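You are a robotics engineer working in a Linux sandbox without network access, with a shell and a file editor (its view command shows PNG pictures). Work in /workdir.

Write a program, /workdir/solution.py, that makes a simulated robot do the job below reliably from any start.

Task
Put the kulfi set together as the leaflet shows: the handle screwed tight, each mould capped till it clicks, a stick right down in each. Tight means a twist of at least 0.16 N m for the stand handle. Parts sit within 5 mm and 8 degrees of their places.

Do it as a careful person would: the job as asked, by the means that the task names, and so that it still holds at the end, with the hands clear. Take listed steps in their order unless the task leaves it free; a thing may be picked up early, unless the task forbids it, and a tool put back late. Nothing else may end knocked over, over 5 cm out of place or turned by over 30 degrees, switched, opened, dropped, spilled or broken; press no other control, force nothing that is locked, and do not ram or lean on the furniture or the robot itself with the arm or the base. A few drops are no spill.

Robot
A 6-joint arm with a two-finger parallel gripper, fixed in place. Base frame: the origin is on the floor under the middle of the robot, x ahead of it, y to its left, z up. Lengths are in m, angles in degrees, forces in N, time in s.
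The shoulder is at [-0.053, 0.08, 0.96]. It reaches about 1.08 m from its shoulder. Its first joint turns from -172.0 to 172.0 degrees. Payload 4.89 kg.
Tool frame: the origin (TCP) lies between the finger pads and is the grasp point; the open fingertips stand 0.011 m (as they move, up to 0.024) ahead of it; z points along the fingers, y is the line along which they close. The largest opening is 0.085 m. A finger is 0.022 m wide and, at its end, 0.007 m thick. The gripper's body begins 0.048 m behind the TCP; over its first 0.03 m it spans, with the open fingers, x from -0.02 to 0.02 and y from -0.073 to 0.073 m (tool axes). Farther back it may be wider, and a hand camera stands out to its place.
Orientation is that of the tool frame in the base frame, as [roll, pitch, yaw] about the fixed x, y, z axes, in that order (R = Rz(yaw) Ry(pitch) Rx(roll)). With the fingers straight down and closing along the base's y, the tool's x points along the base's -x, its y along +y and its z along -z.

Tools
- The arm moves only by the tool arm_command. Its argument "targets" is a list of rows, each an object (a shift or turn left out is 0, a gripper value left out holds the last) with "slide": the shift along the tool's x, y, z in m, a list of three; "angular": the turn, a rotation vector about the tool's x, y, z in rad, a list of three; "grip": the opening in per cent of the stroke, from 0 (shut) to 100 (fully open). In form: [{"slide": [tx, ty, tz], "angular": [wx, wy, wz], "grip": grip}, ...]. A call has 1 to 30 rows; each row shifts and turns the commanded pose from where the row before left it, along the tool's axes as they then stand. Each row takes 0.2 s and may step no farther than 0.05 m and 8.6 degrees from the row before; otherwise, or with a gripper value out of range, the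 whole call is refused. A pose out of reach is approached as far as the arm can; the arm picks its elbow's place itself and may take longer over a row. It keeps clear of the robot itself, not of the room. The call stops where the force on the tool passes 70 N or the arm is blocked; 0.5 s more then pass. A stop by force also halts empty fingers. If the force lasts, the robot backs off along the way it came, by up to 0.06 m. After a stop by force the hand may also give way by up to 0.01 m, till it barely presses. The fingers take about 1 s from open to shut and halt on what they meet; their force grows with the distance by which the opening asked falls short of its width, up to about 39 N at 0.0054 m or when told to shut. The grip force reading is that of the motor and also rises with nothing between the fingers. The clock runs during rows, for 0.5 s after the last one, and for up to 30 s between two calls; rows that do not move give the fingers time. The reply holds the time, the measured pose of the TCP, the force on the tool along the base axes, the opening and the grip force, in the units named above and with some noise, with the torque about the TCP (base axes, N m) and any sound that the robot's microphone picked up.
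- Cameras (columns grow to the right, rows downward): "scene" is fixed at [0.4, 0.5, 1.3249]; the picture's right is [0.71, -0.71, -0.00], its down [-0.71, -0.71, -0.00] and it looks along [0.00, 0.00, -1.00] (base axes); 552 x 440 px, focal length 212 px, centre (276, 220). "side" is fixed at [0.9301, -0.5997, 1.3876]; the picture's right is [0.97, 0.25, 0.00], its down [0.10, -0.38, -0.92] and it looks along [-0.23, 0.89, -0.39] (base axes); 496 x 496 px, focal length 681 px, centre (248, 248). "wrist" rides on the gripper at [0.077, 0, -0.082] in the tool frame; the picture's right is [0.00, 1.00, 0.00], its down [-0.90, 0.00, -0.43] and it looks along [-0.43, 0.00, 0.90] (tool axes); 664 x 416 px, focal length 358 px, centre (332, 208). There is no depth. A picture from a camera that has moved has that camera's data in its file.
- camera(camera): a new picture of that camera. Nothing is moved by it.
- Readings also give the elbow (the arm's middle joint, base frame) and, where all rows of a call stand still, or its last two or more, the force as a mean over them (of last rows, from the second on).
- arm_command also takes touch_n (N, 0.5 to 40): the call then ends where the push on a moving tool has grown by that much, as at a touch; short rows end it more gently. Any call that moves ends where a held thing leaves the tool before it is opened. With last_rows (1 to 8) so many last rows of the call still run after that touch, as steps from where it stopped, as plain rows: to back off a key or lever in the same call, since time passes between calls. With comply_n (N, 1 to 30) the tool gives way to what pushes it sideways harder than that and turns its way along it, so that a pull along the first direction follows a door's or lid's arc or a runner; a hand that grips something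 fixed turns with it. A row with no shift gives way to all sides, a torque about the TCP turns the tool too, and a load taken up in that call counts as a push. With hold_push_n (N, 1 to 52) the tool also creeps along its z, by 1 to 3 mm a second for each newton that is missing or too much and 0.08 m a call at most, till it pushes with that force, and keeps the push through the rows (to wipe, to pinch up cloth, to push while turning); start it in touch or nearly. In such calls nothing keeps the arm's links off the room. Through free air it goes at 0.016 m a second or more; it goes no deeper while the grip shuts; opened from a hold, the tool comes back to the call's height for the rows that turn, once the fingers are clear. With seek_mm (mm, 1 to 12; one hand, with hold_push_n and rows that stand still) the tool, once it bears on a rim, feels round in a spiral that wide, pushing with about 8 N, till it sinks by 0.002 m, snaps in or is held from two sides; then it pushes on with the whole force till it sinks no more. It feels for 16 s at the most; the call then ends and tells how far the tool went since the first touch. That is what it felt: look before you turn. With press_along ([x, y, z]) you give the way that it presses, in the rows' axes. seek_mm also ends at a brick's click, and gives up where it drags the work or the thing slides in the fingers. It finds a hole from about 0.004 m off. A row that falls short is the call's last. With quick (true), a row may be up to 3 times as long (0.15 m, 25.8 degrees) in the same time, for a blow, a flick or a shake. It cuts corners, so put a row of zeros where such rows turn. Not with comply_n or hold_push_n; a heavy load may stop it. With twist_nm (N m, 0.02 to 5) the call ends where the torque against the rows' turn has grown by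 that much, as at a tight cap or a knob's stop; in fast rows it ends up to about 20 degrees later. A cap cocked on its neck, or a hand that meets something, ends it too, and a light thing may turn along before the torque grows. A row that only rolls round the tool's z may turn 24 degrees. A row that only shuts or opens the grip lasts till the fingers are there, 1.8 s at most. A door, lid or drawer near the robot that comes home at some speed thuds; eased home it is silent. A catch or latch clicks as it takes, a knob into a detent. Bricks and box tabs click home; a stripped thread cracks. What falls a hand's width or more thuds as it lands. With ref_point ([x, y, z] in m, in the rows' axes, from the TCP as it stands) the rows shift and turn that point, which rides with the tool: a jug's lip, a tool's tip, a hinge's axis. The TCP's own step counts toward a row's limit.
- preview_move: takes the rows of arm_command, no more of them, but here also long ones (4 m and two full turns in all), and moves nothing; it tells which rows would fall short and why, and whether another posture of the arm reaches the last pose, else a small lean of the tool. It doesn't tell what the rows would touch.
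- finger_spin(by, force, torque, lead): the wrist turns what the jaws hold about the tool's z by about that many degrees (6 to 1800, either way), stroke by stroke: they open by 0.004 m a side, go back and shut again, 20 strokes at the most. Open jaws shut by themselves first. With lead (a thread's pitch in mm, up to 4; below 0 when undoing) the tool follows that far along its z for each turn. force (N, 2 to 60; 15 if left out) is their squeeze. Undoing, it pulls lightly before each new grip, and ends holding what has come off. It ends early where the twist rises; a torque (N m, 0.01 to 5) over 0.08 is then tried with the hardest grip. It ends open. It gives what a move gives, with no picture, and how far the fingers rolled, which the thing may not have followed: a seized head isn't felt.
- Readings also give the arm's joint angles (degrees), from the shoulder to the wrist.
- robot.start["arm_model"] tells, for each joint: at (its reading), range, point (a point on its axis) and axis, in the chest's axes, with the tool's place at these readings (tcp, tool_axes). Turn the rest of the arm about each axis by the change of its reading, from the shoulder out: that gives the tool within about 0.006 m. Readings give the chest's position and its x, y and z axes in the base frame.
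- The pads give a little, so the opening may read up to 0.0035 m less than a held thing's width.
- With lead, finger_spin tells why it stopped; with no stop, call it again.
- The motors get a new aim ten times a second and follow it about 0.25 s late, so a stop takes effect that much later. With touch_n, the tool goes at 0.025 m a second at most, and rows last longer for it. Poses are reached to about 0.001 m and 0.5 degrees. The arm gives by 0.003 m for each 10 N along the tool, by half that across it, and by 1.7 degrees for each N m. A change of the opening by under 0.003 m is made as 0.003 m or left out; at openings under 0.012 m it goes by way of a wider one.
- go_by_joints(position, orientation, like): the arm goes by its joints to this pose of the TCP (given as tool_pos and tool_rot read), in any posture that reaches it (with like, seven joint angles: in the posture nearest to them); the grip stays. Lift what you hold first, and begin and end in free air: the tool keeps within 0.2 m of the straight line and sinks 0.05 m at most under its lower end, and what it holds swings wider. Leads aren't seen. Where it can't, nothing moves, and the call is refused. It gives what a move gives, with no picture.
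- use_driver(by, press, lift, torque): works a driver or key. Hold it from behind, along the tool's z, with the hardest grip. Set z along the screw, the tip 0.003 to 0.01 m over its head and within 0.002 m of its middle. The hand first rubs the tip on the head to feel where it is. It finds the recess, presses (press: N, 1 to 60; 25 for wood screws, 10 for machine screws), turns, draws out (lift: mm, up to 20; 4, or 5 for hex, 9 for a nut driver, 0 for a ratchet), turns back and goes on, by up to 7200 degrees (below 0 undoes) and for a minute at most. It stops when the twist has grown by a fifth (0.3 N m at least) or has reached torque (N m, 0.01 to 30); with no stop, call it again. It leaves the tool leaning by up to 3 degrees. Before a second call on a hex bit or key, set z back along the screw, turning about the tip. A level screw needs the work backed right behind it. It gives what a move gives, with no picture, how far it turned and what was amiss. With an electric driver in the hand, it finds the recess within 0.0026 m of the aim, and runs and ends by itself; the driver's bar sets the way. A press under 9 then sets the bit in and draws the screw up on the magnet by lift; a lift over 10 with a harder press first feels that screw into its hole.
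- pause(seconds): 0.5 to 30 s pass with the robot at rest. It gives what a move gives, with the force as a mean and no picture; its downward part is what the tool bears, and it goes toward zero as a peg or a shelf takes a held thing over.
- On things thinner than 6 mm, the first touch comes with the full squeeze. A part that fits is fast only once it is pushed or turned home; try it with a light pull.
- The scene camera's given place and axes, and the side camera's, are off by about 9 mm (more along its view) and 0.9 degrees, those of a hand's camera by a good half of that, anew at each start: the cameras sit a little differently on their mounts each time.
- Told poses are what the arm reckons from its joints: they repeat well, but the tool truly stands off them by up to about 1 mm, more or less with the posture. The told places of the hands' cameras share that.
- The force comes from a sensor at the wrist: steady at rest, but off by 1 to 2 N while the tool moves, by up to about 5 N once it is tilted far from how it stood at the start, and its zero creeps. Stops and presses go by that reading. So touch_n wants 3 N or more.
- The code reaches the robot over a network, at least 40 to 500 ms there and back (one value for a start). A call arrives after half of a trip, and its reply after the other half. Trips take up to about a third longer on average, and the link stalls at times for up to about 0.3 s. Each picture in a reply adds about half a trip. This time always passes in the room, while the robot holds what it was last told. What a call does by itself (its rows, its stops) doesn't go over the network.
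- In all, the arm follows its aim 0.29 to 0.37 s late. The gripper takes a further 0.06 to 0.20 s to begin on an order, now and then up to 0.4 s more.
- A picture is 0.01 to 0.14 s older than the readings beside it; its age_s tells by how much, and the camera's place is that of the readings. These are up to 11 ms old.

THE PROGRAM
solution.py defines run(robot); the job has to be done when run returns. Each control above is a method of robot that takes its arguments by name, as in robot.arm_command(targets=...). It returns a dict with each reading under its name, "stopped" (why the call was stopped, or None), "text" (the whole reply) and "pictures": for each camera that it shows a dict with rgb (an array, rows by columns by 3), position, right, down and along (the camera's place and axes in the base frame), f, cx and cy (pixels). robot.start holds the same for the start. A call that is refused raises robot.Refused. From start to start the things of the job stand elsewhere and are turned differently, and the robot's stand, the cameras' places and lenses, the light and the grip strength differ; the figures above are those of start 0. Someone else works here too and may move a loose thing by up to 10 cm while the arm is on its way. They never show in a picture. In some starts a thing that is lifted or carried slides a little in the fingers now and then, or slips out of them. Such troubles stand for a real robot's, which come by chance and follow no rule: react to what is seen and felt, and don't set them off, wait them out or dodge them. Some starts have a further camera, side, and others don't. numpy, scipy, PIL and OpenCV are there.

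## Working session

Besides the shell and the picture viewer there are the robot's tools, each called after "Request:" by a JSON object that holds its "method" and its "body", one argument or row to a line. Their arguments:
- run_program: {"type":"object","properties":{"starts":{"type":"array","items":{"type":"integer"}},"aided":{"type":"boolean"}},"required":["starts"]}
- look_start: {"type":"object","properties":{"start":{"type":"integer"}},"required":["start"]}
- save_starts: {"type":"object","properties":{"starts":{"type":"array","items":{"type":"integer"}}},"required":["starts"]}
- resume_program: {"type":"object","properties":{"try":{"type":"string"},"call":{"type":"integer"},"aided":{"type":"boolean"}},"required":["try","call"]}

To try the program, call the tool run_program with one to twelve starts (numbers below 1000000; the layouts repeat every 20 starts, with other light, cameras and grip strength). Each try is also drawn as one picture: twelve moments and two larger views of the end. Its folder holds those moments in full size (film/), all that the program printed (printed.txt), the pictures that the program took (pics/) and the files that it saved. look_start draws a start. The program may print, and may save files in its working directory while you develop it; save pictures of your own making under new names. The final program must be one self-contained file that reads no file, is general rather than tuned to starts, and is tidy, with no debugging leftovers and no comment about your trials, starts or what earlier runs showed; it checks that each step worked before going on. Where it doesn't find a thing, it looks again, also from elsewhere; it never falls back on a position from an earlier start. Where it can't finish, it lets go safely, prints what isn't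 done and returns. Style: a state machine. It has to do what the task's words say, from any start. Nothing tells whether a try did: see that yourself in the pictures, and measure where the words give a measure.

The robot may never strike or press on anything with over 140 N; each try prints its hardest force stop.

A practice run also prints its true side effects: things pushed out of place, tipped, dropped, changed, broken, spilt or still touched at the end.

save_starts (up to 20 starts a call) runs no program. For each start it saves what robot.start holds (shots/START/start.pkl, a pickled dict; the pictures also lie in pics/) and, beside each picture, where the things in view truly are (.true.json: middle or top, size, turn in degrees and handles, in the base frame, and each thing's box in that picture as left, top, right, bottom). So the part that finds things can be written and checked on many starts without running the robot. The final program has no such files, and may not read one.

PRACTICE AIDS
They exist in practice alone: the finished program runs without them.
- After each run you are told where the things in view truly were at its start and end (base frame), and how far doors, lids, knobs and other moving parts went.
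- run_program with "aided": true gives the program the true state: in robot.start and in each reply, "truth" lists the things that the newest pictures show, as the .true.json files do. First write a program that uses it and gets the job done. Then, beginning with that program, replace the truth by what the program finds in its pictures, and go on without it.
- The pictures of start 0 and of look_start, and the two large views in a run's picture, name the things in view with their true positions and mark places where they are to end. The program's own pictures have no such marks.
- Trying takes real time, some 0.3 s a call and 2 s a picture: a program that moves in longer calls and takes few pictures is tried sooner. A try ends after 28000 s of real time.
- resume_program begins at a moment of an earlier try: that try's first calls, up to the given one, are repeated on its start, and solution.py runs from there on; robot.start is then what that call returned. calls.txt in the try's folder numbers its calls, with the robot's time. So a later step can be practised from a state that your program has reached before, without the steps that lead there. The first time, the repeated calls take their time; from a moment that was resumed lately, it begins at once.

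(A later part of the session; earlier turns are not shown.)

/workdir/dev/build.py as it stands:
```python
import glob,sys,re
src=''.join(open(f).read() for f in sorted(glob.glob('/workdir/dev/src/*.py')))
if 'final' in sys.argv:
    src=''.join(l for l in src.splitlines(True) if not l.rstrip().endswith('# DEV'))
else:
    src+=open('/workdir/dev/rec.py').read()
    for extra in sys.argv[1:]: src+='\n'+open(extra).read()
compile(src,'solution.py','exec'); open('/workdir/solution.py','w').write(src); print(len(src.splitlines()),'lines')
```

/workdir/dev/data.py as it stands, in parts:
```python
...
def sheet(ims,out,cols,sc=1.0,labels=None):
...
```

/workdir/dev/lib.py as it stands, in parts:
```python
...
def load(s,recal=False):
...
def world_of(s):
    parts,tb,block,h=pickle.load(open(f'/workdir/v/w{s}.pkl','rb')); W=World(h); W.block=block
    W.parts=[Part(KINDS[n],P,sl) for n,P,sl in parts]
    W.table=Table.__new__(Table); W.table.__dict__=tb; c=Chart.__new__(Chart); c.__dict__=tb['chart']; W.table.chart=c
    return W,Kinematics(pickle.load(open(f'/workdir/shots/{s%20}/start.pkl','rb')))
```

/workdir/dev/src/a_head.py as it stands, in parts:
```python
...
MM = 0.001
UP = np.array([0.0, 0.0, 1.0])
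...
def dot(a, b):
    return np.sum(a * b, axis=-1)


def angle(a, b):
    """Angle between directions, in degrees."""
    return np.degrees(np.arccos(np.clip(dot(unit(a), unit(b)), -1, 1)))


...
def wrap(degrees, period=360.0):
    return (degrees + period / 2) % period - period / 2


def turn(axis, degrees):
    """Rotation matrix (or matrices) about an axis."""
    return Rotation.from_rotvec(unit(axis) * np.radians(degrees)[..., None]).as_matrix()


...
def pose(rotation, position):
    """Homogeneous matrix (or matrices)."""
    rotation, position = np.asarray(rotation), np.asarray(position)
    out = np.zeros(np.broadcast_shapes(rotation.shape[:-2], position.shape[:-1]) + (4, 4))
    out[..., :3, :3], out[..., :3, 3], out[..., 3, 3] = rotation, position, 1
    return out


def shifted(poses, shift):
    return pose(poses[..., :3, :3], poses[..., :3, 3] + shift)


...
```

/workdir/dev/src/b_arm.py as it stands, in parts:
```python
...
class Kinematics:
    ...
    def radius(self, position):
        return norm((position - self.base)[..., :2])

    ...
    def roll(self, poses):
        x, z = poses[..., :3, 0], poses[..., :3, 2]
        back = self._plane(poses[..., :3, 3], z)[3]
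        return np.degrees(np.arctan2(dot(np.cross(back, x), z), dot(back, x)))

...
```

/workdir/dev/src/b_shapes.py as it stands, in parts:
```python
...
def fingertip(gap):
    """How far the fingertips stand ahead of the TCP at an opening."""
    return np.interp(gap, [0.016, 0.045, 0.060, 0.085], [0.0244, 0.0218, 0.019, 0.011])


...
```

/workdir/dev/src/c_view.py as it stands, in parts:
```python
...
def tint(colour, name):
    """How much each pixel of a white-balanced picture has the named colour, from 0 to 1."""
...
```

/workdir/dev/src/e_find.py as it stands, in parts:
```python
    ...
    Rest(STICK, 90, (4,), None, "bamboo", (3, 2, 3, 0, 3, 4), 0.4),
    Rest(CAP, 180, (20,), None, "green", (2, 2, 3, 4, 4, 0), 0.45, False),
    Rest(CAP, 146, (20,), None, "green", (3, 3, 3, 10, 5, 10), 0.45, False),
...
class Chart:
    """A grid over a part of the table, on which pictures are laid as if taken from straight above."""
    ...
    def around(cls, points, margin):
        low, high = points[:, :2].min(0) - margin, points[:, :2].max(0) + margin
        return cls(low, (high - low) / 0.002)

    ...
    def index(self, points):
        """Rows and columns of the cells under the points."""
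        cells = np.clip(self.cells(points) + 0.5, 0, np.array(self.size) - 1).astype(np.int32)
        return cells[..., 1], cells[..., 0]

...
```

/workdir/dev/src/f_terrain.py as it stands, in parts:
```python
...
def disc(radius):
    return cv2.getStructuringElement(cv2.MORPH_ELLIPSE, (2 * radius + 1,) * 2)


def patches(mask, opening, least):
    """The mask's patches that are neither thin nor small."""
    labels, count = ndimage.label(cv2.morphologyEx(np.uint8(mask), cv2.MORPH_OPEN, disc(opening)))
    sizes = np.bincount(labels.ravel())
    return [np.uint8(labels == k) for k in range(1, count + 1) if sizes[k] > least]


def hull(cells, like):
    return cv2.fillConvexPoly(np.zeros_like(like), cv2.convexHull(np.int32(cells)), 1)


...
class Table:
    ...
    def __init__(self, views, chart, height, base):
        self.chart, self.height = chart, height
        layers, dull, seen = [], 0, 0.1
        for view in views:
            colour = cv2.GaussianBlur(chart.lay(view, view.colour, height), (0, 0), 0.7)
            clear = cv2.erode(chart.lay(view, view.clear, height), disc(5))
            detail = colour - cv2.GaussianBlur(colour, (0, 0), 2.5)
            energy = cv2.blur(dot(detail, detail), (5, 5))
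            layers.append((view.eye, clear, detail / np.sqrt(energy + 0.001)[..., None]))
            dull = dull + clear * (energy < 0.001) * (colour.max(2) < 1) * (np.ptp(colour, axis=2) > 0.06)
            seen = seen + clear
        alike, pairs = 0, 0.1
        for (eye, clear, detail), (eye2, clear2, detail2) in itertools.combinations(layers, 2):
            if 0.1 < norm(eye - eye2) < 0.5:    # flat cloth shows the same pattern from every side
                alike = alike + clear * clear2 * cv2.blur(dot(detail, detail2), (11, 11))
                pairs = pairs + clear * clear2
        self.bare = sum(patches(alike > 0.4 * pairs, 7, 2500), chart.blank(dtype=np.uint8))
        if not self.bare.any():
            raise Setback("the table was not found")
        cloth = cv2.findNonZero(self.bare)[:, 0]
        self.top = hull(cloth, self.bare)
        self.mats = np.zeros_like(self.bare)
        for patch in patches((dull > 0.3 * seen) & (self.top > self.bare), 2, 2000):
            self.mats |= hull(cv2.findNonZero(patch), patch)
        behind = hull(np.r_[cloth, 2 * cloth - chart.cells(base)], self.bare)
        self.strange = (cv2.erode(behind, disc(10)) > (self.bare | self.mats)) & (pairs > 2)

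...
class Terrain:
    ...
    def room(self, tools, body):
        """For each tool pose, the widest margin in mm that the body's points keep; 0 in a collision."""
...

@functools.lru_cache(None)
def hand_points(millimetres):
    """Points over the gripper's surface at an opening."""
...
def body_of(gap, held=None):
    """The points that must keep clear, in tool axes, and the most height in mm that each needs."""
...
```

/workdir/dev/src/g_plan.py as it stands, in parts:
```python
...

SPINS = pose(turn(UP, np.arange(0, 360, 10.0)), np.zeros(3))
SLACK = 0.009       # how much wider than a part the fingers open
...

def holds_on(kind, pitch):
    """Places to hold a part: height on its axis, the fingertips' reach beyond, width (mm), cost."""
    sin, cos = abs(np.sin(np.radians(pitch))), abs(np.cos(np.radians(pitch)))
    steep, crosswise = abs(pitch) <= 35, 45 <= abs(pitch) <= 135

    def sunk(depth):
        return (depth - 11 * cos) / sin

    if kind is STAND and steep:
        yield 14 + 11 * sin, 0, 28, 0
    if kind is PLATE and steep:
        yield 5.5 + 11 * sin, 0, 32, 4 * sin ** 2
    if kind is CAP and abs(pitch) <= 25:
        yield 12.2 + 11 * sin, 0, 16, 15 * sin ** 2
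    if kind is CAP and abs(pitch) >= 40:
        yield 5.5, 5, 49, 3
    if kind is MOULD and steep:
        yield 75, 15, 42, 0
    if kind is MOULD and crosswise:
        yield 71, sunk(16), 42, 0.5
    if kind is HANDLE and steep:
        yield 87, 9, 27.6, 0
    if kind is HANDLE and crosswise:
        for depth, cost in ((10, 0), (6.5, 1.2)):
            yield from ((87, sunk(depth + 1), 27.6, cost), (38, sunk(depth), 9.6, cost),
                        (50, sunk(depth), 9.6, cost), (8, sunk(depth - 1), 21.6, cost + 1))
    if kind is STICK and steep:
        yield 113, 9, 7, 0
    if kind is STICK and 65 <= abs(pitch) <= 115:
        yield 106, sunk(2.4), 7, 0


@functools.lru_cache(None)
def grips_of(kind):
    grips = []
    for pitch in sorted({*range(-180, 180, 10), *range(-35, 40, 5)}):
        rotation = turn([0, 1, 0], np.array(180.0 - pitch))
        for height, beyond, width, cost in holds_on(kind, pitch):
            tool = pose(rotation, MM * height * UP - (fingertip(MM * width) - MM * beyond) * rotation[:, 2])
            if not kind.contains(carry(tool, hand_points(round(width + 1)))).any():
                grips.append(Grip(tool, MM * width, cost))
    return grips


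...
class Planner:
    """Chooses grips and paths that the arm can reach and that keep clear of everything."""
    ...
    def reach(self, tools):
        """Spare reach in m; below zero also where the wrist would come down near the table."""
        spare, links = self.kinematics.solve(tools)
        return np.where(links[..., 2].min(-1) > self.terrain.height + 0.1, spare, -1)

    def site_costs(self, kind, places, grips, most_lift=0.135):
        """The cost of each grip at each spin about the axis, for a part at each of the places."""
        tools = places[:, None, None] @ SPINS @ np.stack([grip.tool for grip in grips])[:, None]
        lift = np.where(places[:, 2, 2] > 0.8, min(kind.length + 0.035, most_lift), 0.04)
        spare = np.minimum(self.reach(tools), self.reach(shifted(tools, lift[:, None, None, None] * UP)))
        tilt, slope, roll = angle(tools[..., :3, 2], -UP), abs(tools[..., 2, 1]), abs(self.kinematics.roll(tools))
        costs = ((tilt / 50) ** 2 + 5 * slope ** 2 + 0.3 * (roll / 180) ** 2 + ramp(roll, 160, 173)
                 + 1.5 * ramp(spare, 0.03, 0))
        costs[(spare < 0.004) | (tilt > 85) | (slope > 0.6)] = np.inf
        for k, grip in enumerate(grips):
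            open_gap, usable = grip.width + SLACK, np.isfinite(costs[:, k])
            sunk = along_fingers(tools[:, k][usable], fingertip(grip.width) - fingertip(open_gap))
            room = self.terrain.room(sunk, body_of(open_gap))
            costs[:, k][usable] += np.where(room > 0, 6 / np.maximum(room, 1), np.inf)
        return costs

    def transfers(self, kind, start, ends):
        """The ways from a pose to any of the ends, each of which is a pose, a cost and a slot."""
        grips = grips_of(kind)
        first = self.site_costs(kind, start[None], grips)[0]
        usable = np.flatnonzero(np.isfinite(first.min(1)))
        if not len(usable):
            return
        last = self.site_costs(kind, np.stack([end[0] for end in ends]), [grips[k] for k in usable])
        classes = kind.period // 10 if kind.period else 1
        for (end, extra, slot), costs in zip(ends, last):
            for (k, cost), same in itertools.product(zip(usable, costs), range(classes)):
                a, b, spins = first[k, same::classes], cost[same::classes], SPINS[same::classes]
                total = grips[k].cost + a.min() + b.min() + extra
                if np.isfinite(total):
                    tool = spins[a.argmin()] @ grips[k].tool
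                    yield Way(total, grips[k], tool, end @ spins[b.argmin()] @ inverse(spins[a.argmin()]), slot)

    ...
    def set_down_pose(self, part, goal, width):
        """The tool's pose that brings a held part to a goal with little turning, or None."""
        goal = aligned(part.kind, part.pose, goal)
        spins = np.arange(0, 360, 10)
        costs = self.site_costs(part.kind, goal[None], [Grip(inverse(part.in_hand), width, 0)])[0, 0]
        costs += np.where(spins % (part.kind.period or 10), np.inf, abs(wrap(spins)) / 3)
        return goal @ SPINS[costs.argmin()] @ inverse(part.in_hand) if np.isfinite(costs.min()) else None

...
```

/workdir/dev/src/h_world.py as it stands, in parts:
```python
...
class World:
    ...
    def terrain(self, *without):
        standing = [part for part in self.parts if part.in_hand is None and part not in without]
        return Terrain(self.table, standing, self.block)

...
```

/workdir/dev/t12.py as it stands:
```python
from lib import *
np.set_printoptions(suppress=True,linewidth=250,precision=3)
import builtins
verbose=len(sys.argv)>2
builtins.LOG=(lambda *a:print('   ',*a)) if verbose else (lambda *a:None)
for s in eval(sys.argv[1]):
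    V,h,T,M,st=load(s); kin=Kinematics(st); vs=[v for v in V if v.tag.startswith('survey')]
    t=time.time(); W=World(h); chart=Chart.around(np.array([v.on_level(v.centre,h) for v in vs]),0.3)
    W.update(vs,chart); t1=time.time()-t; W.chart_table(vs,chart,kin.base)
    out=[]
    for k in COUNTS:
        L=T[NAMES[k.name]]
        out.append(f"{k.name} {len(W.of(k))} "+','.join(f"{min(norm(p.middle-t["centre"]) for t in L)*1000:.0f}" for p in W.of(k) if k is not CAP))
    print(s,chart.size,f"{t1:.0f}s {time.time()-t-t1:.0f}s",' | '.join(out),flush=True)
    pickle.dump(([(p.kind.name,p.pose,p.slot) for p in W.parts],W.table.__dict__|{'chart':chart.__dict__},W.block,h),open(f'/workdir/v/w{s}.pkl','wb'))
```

View /workdir/v/s.png

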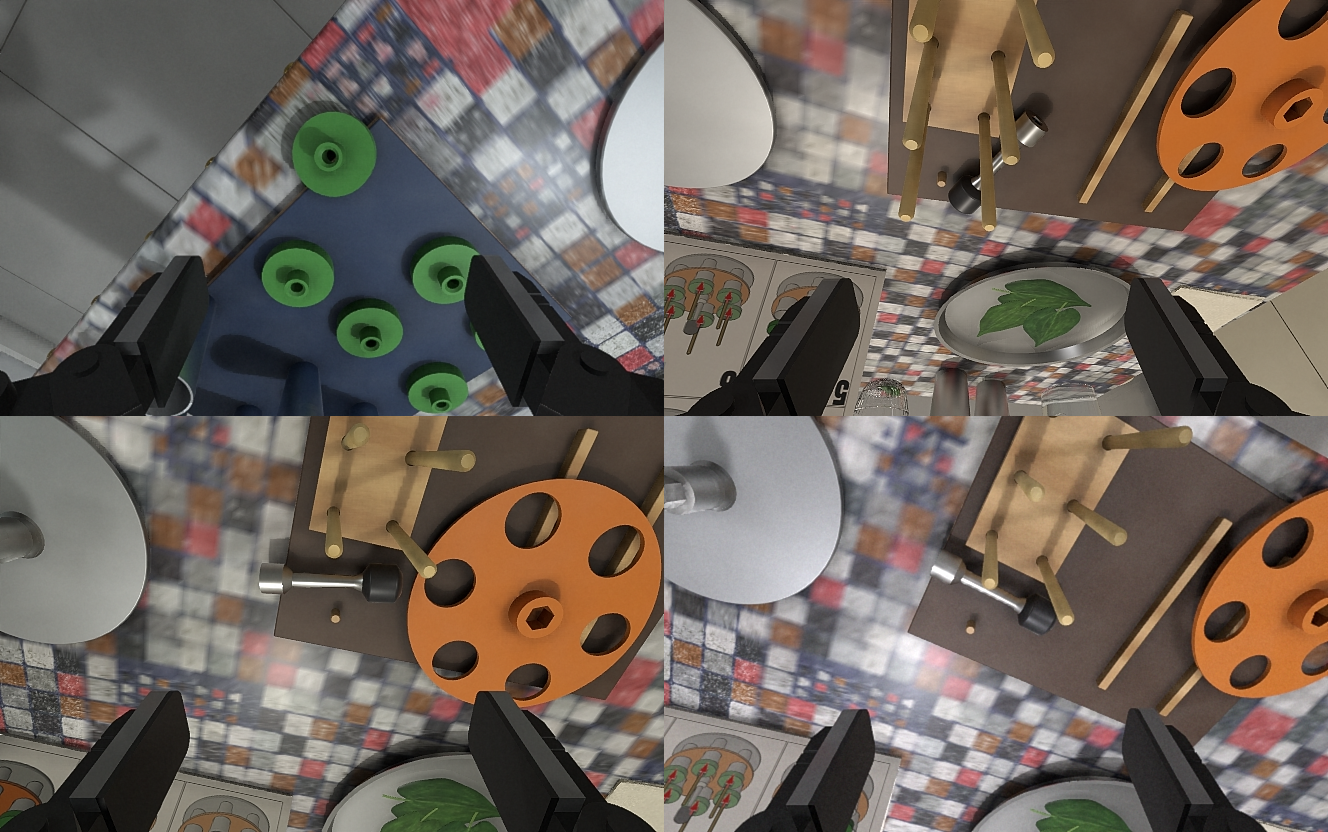

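```bash
cd /workdir/dev; export OMP_NUM_THREADS=1 OPENBLAS_NUM_THREADS=1; cat > t14.py <<'E'
from lib import *
for s in (108,113,101,105,114):
    W,kin=world_of(s); h=W.of(HANDLE)[0]; W.parts.remove(W.of(PLATE)[0]); pl=Planner(kin,W.terrain(h))
    G=grips_of(HANDLE); tools=h.pose@SPINS@np.stack([g.tool for g in G])[:,None]
    spare=pl.reach(tools); sp2=pl.reach(shifted(tools,0.04*UP))
    tilt=angle(tools[...,:3,2],-UP); slope=abs(tools[...,2,1])
    R=np.zeros_like(spare)
    for k,g in enumerate(G):
        u=(tilt[k]<85)&(slope[k]<0.8); R[k,u]=pl.terrain.room(tools[k][u],body_of(g.width+SLACK))
    print(s,h.middle,'r',kin.radius(h.middle),'room ok',(R>0).sum(),'both',((R>0)&(spare>0)).sum(), 'with lift',((R>0)&(sp2>0.004)&(spare>0.004)).sum())
    idx=sorted(np.argwhere(R>0).tolist(),key=lambda i:-min(spare[tuple(i)],0.02)-R[tuple(i)]*1e-3)[:6]
    for k,j in idx: g=G[k]; print(f"   w{g.width*1000:.0f} z{(g.tool[2,3])*1000:.0f} p{angle(g.tool[:3,2],-UP):.0f} tilt{tilt[k,j]:.0f} slope{slope[k,j]:.2f} spare{spare[k,j]*1000:.0f} {sp2[k,j]*1000:.0f} room{R[k,j]} roll{kin.roll(tools[k,j]):.0f}")
    if s==108:
        T=W.terrain(); r,c=T.chart.index(h.middle); im=cv2.applyColorMap(np.uint8(np.clip(T.maps[0].astype(int)*2,0,255)),cv2.COLORMAP_TURBO)[r-150:r+150,c-150:c+150,::-1][::-1].copy(); sheet([im],'/workdir/v/s.png',1,2)
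E
python t14.py
```

```text
108 [0.306 0.942 0.78 ] r 0.9740086760172706 room ok 246 both 0 with lift 0
   w28 z84 p100 tilt12 slope0.00 spare-1000 -1000 room15.0 roll-142
   w28 z87 p90 tilt2 slope0.00 spare-1000 -1000 room15.0 roll-143
   w28 z87 p90 tilt2 slope0.00 spare-1000 -1000 room15.0 roll-143
   w28 z89 p80 tilt8 slope0.00 spare-1000 -1000 room15.0 roll-145
   w28 z89 p80 tilt13 slope0.17 spare-1000 -1000 room15.0 roll-148
   w28 z89 p80 tilt21 slope0.34 spare-1000 -1000 room15.0 roll-150
113 [0.252 0.803 0.781] r 0.8253320456299222 room ok 10 both 6 with lift 6
   w22 z-9 p130 tilt50 slope0.50 spare112 109 room4.0 roll102
   w22 z-4 p120 tilt43 slope0.50 spare84 80 room4.0 roll103
   w22 z-4 p120 tilt43 slope0.50 spare84 80 room4.0 roll-77
   w22 z-9 p130 tilt46 slope0.34 spare148 146 room2.0 roll104
   w22 z-4 p120 tilt37 slope0.34 spare124 119 room1.0 roll105
   w22 z-4 p120 tilt37 slope0.34 spare124 119 room1.0 roll-75
101 [0.359 0.865 0.776] r 0.9145730066935395 room ok 201 both 35 with lift 32
   w28 z76 p120 tilt28 slope0.17 spare89 88 room8.0 roll-172
   w10 z26 p120 tilt46 slope0.64 spare155 157 room8.0 roll-162
   w10 z31 p110 tilt42 slope0.64 spare123 123 room8.0 roll-170
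   w10 z43 p110 tilt34 slope0.50 spare106 105 room8.0 roll-172
   w10 z43 p110 tilt42 slope0.64 spare111 111 room8.0 roll-170
   w22 z0 p110 tilt42 slope0.64 spare154 154 room8.0 roll-170
105 [0.209 0.943 0.777] r 0.9548402689242524 room ok 298 both 26 with lift 24
   w28 z72 p130 tilt48 slope0.17 spare49 50 room8.0 roll98
   w10 z34 p130 tilt47 slope0.00 spare27 26 room8.0 roll92
   w28 z76 p120 tilt39 slope0.17 spare46 45 room8.0 roll99
   w28 z80 p110 tilt29 slope0.17 spare37 35 room8.0 roll101
   w28 z84 p100 tilt20 slope0.17 spare24 21 room8.0 roll103
   w28 z84 p100 tilt20 slope0.17 spare24 21 room8.0 roll-77
114 [0.295 0.815 0.782] r 0.8480927002272594 room ok 423 both 93 with lift 87
   w22 z8 p90 tilt20 slope0.34 spare42 37 room15.0 roll-1
   w10 z38 p90 tilt10 slope0.17 spare41 36 room15.0 roll-172
   w10 z35 p100 tilt32 slope0.50 spare28 24 room15.0 roll170
   w10 z47 p100 tilt32 slope0.50 spare40 35 room15.0 roll170
   w10 z35 p100 tilt42 slope0.64 spare32 28 room8.0 roll-16
   w10 z35 p100 tilt32 slope0.50 spare29 25 room8.0 roll-10
```

View /workdir/v/s.png

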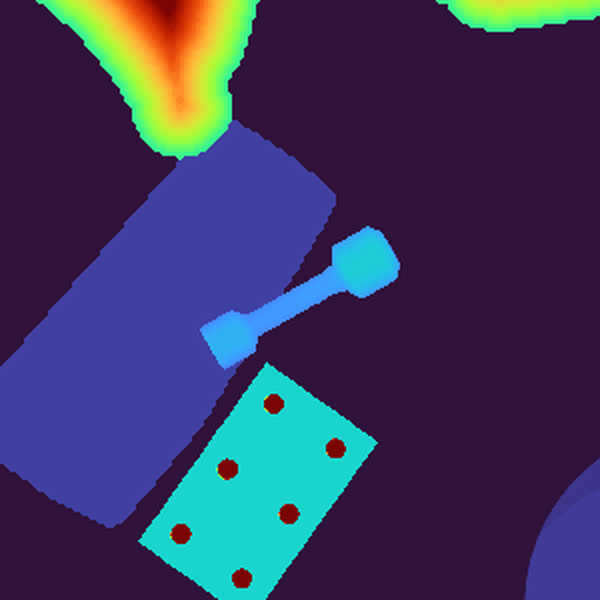

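```bash
cd /workdir/dev; export OMP_NUM_THREADS=1 OPENBLAS_NUM_THREADS=1; cat > t15.py <<'E'
from lib import *
W,kin=world_of(108); h=W.of(HANDLE)[0]; W.parts.remove(W.of(PLATE)[0]); pl=Planner(kin,W.terrain(h))
print(h.pose, [p.middle for p in W.of(STICK)])
SP=pose(turn(UP,np.arange(0,360,5.0)),np.zeros(3)); res=[]
for slack in (9,6):
  for height,width in ((2,21.6),(5,21.6),(8,21.6),(32,9.6),(38,9.6),(50,9.6),(58,9.6),(87,27.6),(93,27.6)):
    for depth in (4,6.5,10):
        for pitch in list(range(80,165,5))+list(range(-160,-75,5)):
            sin,cos=abs(np.sin(np.radians(pitch))),abs(np.cos(np.radians(pitch)))
            R=turn([0,1,0],np.array(180.0-pitch)); beyond=(depth-11*cos)/sin
            g=pose(R,MM*height*UP-(fingertip(MM*width)-MM*beyond)*R[:,2])
            t=h.pose@SP@g; sp=pl.reach(t); u=(sp>0.002)&(angle(t[:,:3,2],-UP)<80)&(abs(t[:,2,1])<.7)
            if u.any():
                r=pl.terrain.room(t[u],body_of(MM*(width+slack)))
                for a,b,c in zip(r,sp[u],t[u]):
                    if a>0: res.append((slack,height,depth,pitch,round(beyond,1),a,round(b*1000),round(angle(c[:3,2],-UP)),round(abs(c[2,1]),2)))
print(len(res))
for sl in (9,6):
    for r in sorted([r for r in res if r[0]==sl],key=lambda r:(-r[5],-r[4]))[:14]: print(*r)
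E
python t15.py
```

```text
[[ 0.033 -0.49   0.871  0.263]
 [ 0.019  0.872  0.49   0.918]
 [-0.999  0.     0.038  0.778]
 [ 0.     0.     0.     1.   ]] [array([0.323, 0.867, 0.829]), array([0.292, 0.89 , 0.829]), array([0.246, 0.825, 0.829]), array([0.269, 0.857, 0.829]), array([0.3  , 0.835, 0.829]), array([0.277, 0.802, 0.83 ])]
183
9 93 6.5 -85 5.6 8.0 5 35 0.57
9 93 6.5 -85 5.6 8.0 14 40 0.64
9 87 6.5 -80 4.7 8.0 2 41 0.64
9 93 4 -85 3.1 8.0 6 35 0.57
9 93 4 -85 3.1 8.0 15 40 0.64
9 87 4 -80 2.1 8.0 3 41 0.64
9 50 4 130 -4.0 4.0 4 46 0.34
9 50 4 -130 -4.0 4.0 4 46 0.34
9 2 4 135 -5.3 4.0 52 49 0.26
9 2 4 -135 -5.3 4.0 52 49 0.26
9 50 4 135 -5.3 4.0 2 52 0.42
9 50 4 -135 -5.3 4.0 2 52 0.42
9 58 4 135 -5.3 4.0 9 50 0.34
9 58 4 -135 -5.3 4.0 9 50 0.34
6 93 6.5 -85 5.6 8.0 5 35 0.57
6 93 6.5 -85 5.6 8.0 14 40 0.64
6 87 6.5 -80 4.7 8.0 2 41 0.64
6 93 4 -85 3.1 8.0 6 35 0.57
6 93 4 -85 3.1 8.0 15 40 0.64
6 87 4 -80 2.1 8.0 3 41 0.64
6 50 4 130 -4.0 4.0 4 46 0.34
6 50 4 -130 -4.0 4.0 4 46 0.34
6 2 4 135 -5.3 4.0 52 49 0.26
6 2 4 -135 -5.3 4.0 52 49 0.26
6 5 4 135 -5.3 4.0 50 49 0.26
6 5 4 -135 -5.3 4.0 50 49 0.26
6 50 4 135 -5.3 4.0 2 52 0.42
6 50 4 -135 -5.3 4.0 2 52 0.42
```

```bash
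cd /workdir/dev; export OMP_NUM_THREADS=1 OPENBLAS_NUM_THREADS=1; cat > t16.py <<'E'
from lib import *
ims=[]
for s in range(100,120):
    V,h,T,M,st=load(s); vs=[v for v in V if v.tag.startswith('survey')]; W,kin=world_of(s)
    P=np.array([p.middle for p in W.parts]); chart=Chart.around(P,0.12)
    votes=0; seen=0.1; cols=0
    for view in vs:
        colour = cv2.GaussianBlur(chart.lay(view, view.colour, h+MAT), (0, 0), 0.7)
        clear = cv2.erode(chart.lay(view, view.clear, h+MAT), disc(5))
        detail = colour - cv2.GaussianBlur(colour, (0, 0), 2.5)
        energy = cv2.blur(dot(detail, detail), (5, 5))
        d=clear*(energy < 0.001) * (colour.max(2) < 1) * (np.ptp(colour, axis=2) > 0.1*colour.max(2))*(tint(colour,'green')<.3)
        votes=votes+d; seen=seen+clear; cols=cols+colour*clear[...,None]
    dull=np.uint8((votes>0.15*seen)&(votes>1.5))
    top=cv2.warpAffine(W.table.top,np.c_[np.eye(2),(W.table.chart.low-chart.low)/.002],chart.size); bare=cv2.warpAffine(W.table.bare,np.c_[np.eye(2),(W.table.chart.low-chart.low)/.002],chart.size)
    dull&=top>bare
    im=np.uint8(np.clip(cols/seen[...,None]*140,0,255)); im[dull>0,2]=255
    for patch in patches(cv2.dilate(cv2.morphologyEx(dull,cv2.MORPH_OPEN,disc(2)),disc(7)),0,4000):
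        box=cv2.boxPoints(cv2.minAreaRect(cv2.findNonZero(patch&dull)))
        cv2.polylines(im,[np.int32(box)],True,(255,255,0),1)
    A=cv2.getRotationMatrix2D((im.shape[1]/2,im.shape[0]/2),-45,1); A[:,2]+=np.array([250,110])-np.array(im.shape[1::-1])/2
    ims.append(cv2.warpAffine(im,A,(500,220))[::-1])
sheet(ims,'/workdir/v/s.png',3,1,list(range(20)))
E
python t16.py
```

```text
(no output)
```

View /workdir/v/s.png

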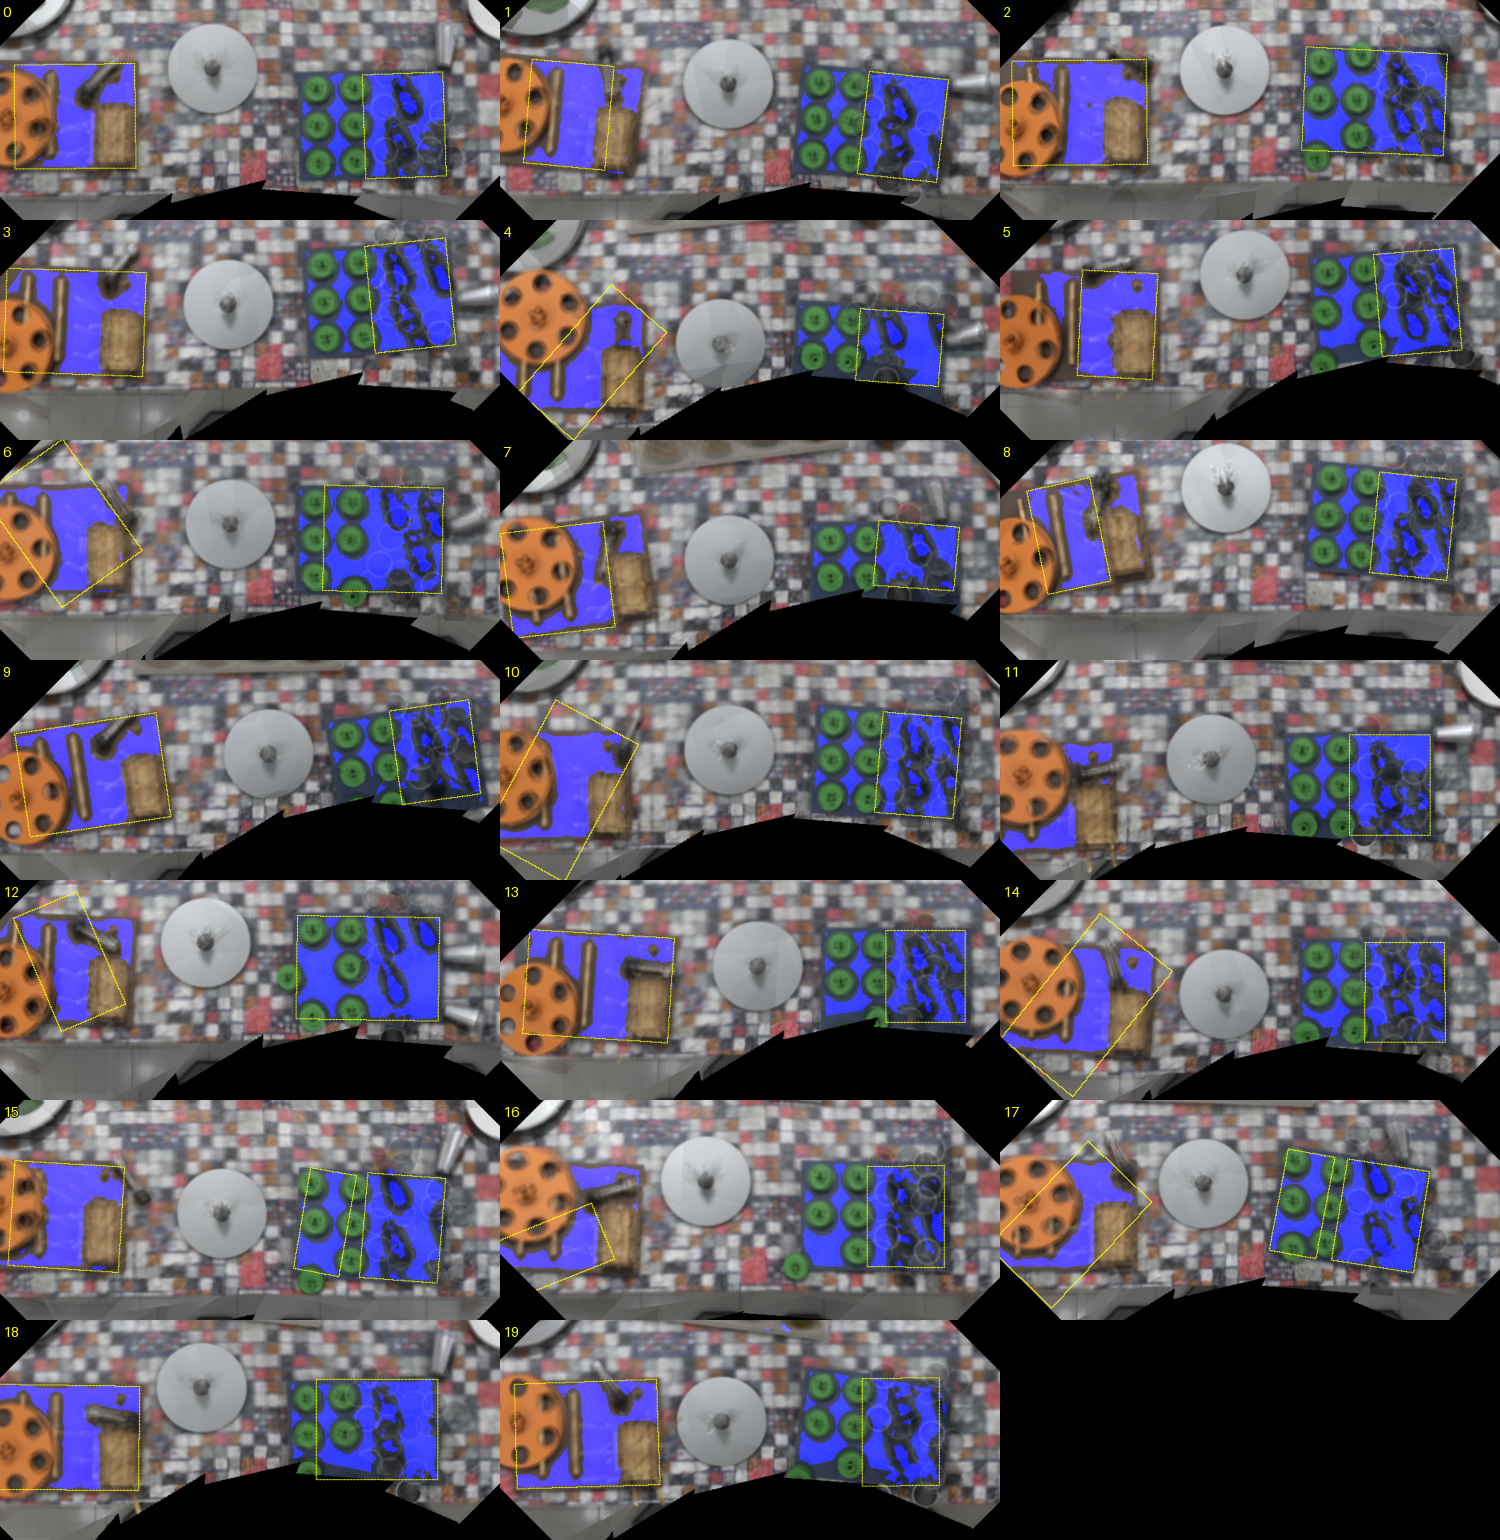

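```bash
cd /workdir/dev; python - <<'E'
p='src/f_terrain.py'; s=open(p).read()
s=s.replace('''            dull = dull + clear * (energy < 0.001) * (colour.max(2) < 1) * (np.ptp(colour, axis=2) > 0.06)
''','''            dull = dull + (clear * (energy < 0.001) * (colour.max(2) < 1) * (tint(colour, "green") < 0.3)
                           * (np.ptp(colour, axis=2) > 0.1 * colour.max(2)))
''')
s=s.replace('''        for patch in patches((dull > 0.3 * seen) & (self.top > self.bare), 2, 2000):
            self.mats |= hull(cv2.findNonZero(patch), patch)
''','''        dull = sum(patches((dull > np.maximum(0.15 * seen, 1.5)) & (self.top > self.bare), 2, 30), self.mats)
        for group in patches(cv2.dilate(dull, disc(14)), 0, 0):
            if (group & dull).sum() > 1500:
                self.mats |= cv2.dilate(hull(cv2.findNonZero(group & dull), group), disc(2))
''')
open(p,'w').write(s)
p='src/g_plan.py'; s=open(p).read()
a=s.index("def holds_on("); b=s.index("@functools.lru_cache(None)\ndef grips_of")
s=s[:a]+'''def holds_on(kind, pitch):
    """Places to hold a part: height on its axis, the fingertips' reach beyond, width (mm), cost."""
    sin, cos = abs(np.sin(np.radians(pitch))), abs(np.cos(np.radians(pitch)))
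    steep, crosswise = abs(pitch) <= 35, 45 <= abs(pitch) <= 135

    def across(height, depth):
        """With the pads' corner so deep beyond the axis, and their contact centred at the height."""
        contact = min(depth / (sin * cos + 1e-9), 22 / sin)
        return height + np.sign(abs(pitch) - 90) * (11 / sin - contact / 2), (depth - 11 * cos) / sin

    if kind is STAND and steep:
        yield 14 + 11 * sin, 0, 28, 0
    if kind is PLATE and steep:
        yield 5.5 + 11 * sin, 0, 32, 4 * sin ** 2
    if kind is CAP and abs(pitch) <= 25:
        yield 12.2 + 11 * sin, 0, 16, 15 * sin ** 2
    if kind is CAP and abs(pitch) >= 40:
        yield 5.5, 5, 49, 3
    if kind is MOULD and steep:
        yield 75, 15, 42, 0
    if kind is MOULD and crosswise:
        yield from ((*across(71, 16), 42, 0.5), (*across(72, 10), 42, 2))
    if kind is HANDLE and steep:
        yield 87, 9, 27.6, 0
    if kind is HANDLE and crosswise:
        for depth, cost in ((10, 0), (7, 1.2), (4.5, 4)):
            yield from ((*across(87, depth + 1), 27.6, cost), (*across(38, depth), 9.6, cost),
                        (*across(52, depth), 9.6, cost), (*across(7, min(depth, 9)), 21.6, cost + 1))
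    if kind is STICK and steep:
        yield 113, 9, 7, 0
    if kind is STICK and 65 <= abs(pitch) <= 115:
        yield *across(106, 2.4), 7, 0


'''+s[b:]
s=s.replace("SPINS = pose(turn(UP, np.arange(0, 360, 10.0)), np.zeros(3))","SPIN_ANGLES = np.arange(0, 360, 6.0)\nSPINS = pose(turn(UP, SPIN_ANGLES), np.zeros(3))")
s=s.replace("for pitch in sorted({*range(-180, 180, 10), *range(-35, 40, 5)}):","for pitch in range(-180, 180, 5):")
s=s.replace("classes = kind.period // 10 if kind.period else 1","classes = len(SPINS) * kind.period // 360 if kind.period else 1")
s=s.replace('''        spins = np.arange(0, 360, 10)
''','').replace("np.where(spins % (part.kind.period or 10), np.inf, abs(wrap(spins)) / 3)","np.where(SPIN_ANGLES % (part.kind.period or 1), np.inf, abs(wrap(SPIN_ANGLES)) / 3)")
s=s.replace("costs[(spare < 0.004) |","costs[(spare < 0.003) |")
open(p,'w').write(s)
p='src/e_find.py'; s=open(p).read()
s=s.replace('(2, 2, 3, 4, 4, 0), 0.45, False)','(2, 2, 1, 4, 4, 0), 0.62, False)')
open(p,'w').write(s)
E
export OMP_NUM_THREADS=1 OPENBLAS_NUM_THREADS=1; (python t12.py 'range(100,110)' > /tmp/a.txt;python t13.py 'range(100,110)' > /tmp/a.txt 2>&1) &  (python t12.py 'range(110,120)' > /tmp/b.txt; python t13.py 'range(110,120)' > /tmp/b.txt 2>&1); wait; cat /tmp/a.txt /tmp/b.txt | cut -c1-260
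```

```text
100 r0.84 | handle c3.4  w10 p70 t18>70 s0.00 | mould c8.9 STAGE84 w42 p110 t26>26 s0.00 | mould c2.6  w42 p35 t49>35 s0.00 14s
101 r0.82 | handle c10.3 STAGE88 w28 p105 t16>17 s0.21 | handle c2.7  w10 p50 t38>50 s0.00 | mould c4.2  w42 p70 t14>70 s0.00 26s
102 r0.89 | handle c2.5  w28 p50 t33>50 s0.10 | mould c4.6  w42 p10 t10>10 s0.00 | cap c15.7 STAGE89 w49 p120 t42>32 s0.00 | cap c5.8  w16 p25 t65>25 s0.00 11s
103 r0.79 | handle c3.5  w28 p75 t10>75 s0.11 | mould c3.0  w42 p60 t24>60 s0.00 10s
104 r0.68 | mould c2.9  w42 p55 t29>55 s0.00 9s
105 r0.81 | handle c9.0  w28 p80 t18>80 s0.31 31s
106 r0.78 | handle c3.5  w10 p75 t14>75 s0.10 | mould c3.9  w42 p70 t14>70 s0.00 9s
107 r0.71 | handle c3.9  w28 p80 t8>80 s0.00 | mould c3.6  w42 p70 t14>70 s0.00 7s
108 r0.91 | handle c17.1 STAGE88 w10 p130 t45>42 s0.31 | handle c2.7  w10 p50 t38>50 s0.00 | mould c4.1  w42 p10 t10>10 s0.00 24s
109 r0.71 | handle c2.8  w10 p45 t43>45 s0.00 8s
110 r0.74 | handle c3.4  w10 p70 t13>70 s0.10 12s
111 r0.74 | handle c4.7  w10 p70 t25>70 s0.31 | mould c4.5  w42 p75 t11>75 s0.10 11s
112 r0.82 | handle c8.5 STAGE88 w28 p105 t17>17 s0.00 | handle c2.7  w10 p50 t38>50 s0.00 | mould c2.9  w42 p55 t29>55 s0.00 | mould c2.6  w42 p35 t49>35 s0.00 33s
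113 r0.74 | handle c14.0 STAGE88 w10 p105 t29>17 s0.41 | handle c2.7  w10 p45 t43>45 s0.00 30s
114 r0.72 | handle c9.1  w10 p85 t24>85 s0.41 33s
115 r0.80 | handle c3.4  w28 p70 t24>70 s0.00 | mould c10.8 STAGE84 w42 p115 t31>31 s0.00 | mould c2.9  w42 p55 t29>55 s0.00 13s
116 r0.86 | handle c9.3 STAGE88 w22 p95 t6>7 s0.00 | handle c2.7  w28 p45 t43>45 s0.00 | mould c4.1  w42 p10 t10>10 s0.00 29s
117 r0.80 | handle c2.7  w10 p50 t33>50 s0.10 | mould c9.0 STAGE84 w42 p95 t11>11 s0.00 | mould c2.6  w42 p35 t49>35 s0.00 15s
118 r0.78 | handle c7.6  w10 p75 t22>75 s0.31 | mould c7.4  w42 p85 t6>85 s0.10 34s
119 r0.71 | handle c3.7  w28 p75 t9>75 s0.10 12s
```

```bash
cd /workdir/dev; python build.py
```

```text
1841 lines
```

Request:
{"method": "run_program", "body": {
  "starts": [120],
  "aided": true
}}

```text
start 120: the program ran to its end; ended at 877 s after 408 calls; force stops 0; side effects: none; picture: runs/011_start120/film.png
truly, at the start (base frame, m): kulfi stand middle [0.582, 0.657, 0.796], turned 31.0 degrees; mould plate middle [0.22, 0.87, 0.784], turned 56.0 degrees; kulfi mould middle [0.706, 0.271, 0.805], turned -44.0 degrees; bamboo stick middle [0.305, 0.684, 0.83], turned -46.0 degrees; kulfi mould middle [0.756, 0.323, 0.805], turned -44.0 degrees; bamboo stick middle [0.334, 0.712, 0.83], turned -46.0 degrees; kulfi mould middle [0.824, 0.371, 0.805], turned -160.0 degrees; bamboo stick middle [0.363, 0.74, 0.83], turned -46.0 degrees; kulfi mould middle [0.759, 0.22, 0.805], turned -44.0 degrees; bamboo stick middle [0.332, 0.657, 0.83], turned -46.0 degrees; kulfi mould middle [0.816, 0.249, 0.805], turned 42.0 degrees; bamboo stick middle [0.361, 0.685, 0.83], turned -46.0 degrees; kulfi mould middle [0.935, 0.358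, 0.776], turned 139.0 degrees; bamboo stick middle [0.389, 0.712, 0.83], turned -46.0 degrees; stand handle middle [0.403, 0.8, 0.781], turned 5.0 degrees; mould cap middle [0.599, 0.374, 0.779], turned -44.0 degrees
truly, at the end (base frame, m): kulfi stand middle [0.582, 0.657, 0.796], turned 31.0 degrees; mould plate middle [0.582, 0.656, 0.811], turned -30.0 degrees; kulfi mould middle [0.639, 0.624, 0.804], turned 59.0 degrees; bamboo stick middle [0.307, 0.685, 0.83], turned -46.0 degrees; kulfi mould middle [0.639, 0.689, 0.804], turned -61.0 degrees; bamboo stick middle [0.336, 0.713, 0.83], turned -46.0 degrees; kulfi mould middle [0.581, 0.721, 0.804], turned -124.0 degrees; bamboo stick middle [0.364, 0.741, 0.83], turned -46.0 degrees; kulfi mould middle [0.583, 0.591, 0.804], turned -20.0 degrees; bamboo stick middle [0.336, 0.659, 0.831], turned -46.0 degrees; kulfi mould middle [0.524, 0.689, 0.804], turned 66.0 degrees; bamboo stick middle [0.362, 0.686, 0.83], turned -46.0 degrees; kulfi mould middle [0.526, 0.623, 0.804], turned 177.0 degrees; bamboo stick middle [0.391, 0.714, 0.83], turned -46.0 degrees; stand handle middle [0.582, 0.657, 0.87], turned -106.0 degrees; mould cap middle [0.628, 0.383, 0.779], turned -44.0 degrees
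handle: nothing bore the handle where it should rest
cap: the fingers did not close on the cap as they should
cap: the fingers did not close on the cap as they should
cap: the fingers did not close on the cap as they should
cap: the fingers did not close on the cap as they should
cap: the fingers did not close on the cap as they should
cap: the fingers did not close on the cap as they should
cap: the fingers did not close on the cap as they should
cap: the fingers did not close on the cap as they should
Not done: cap, stick
```

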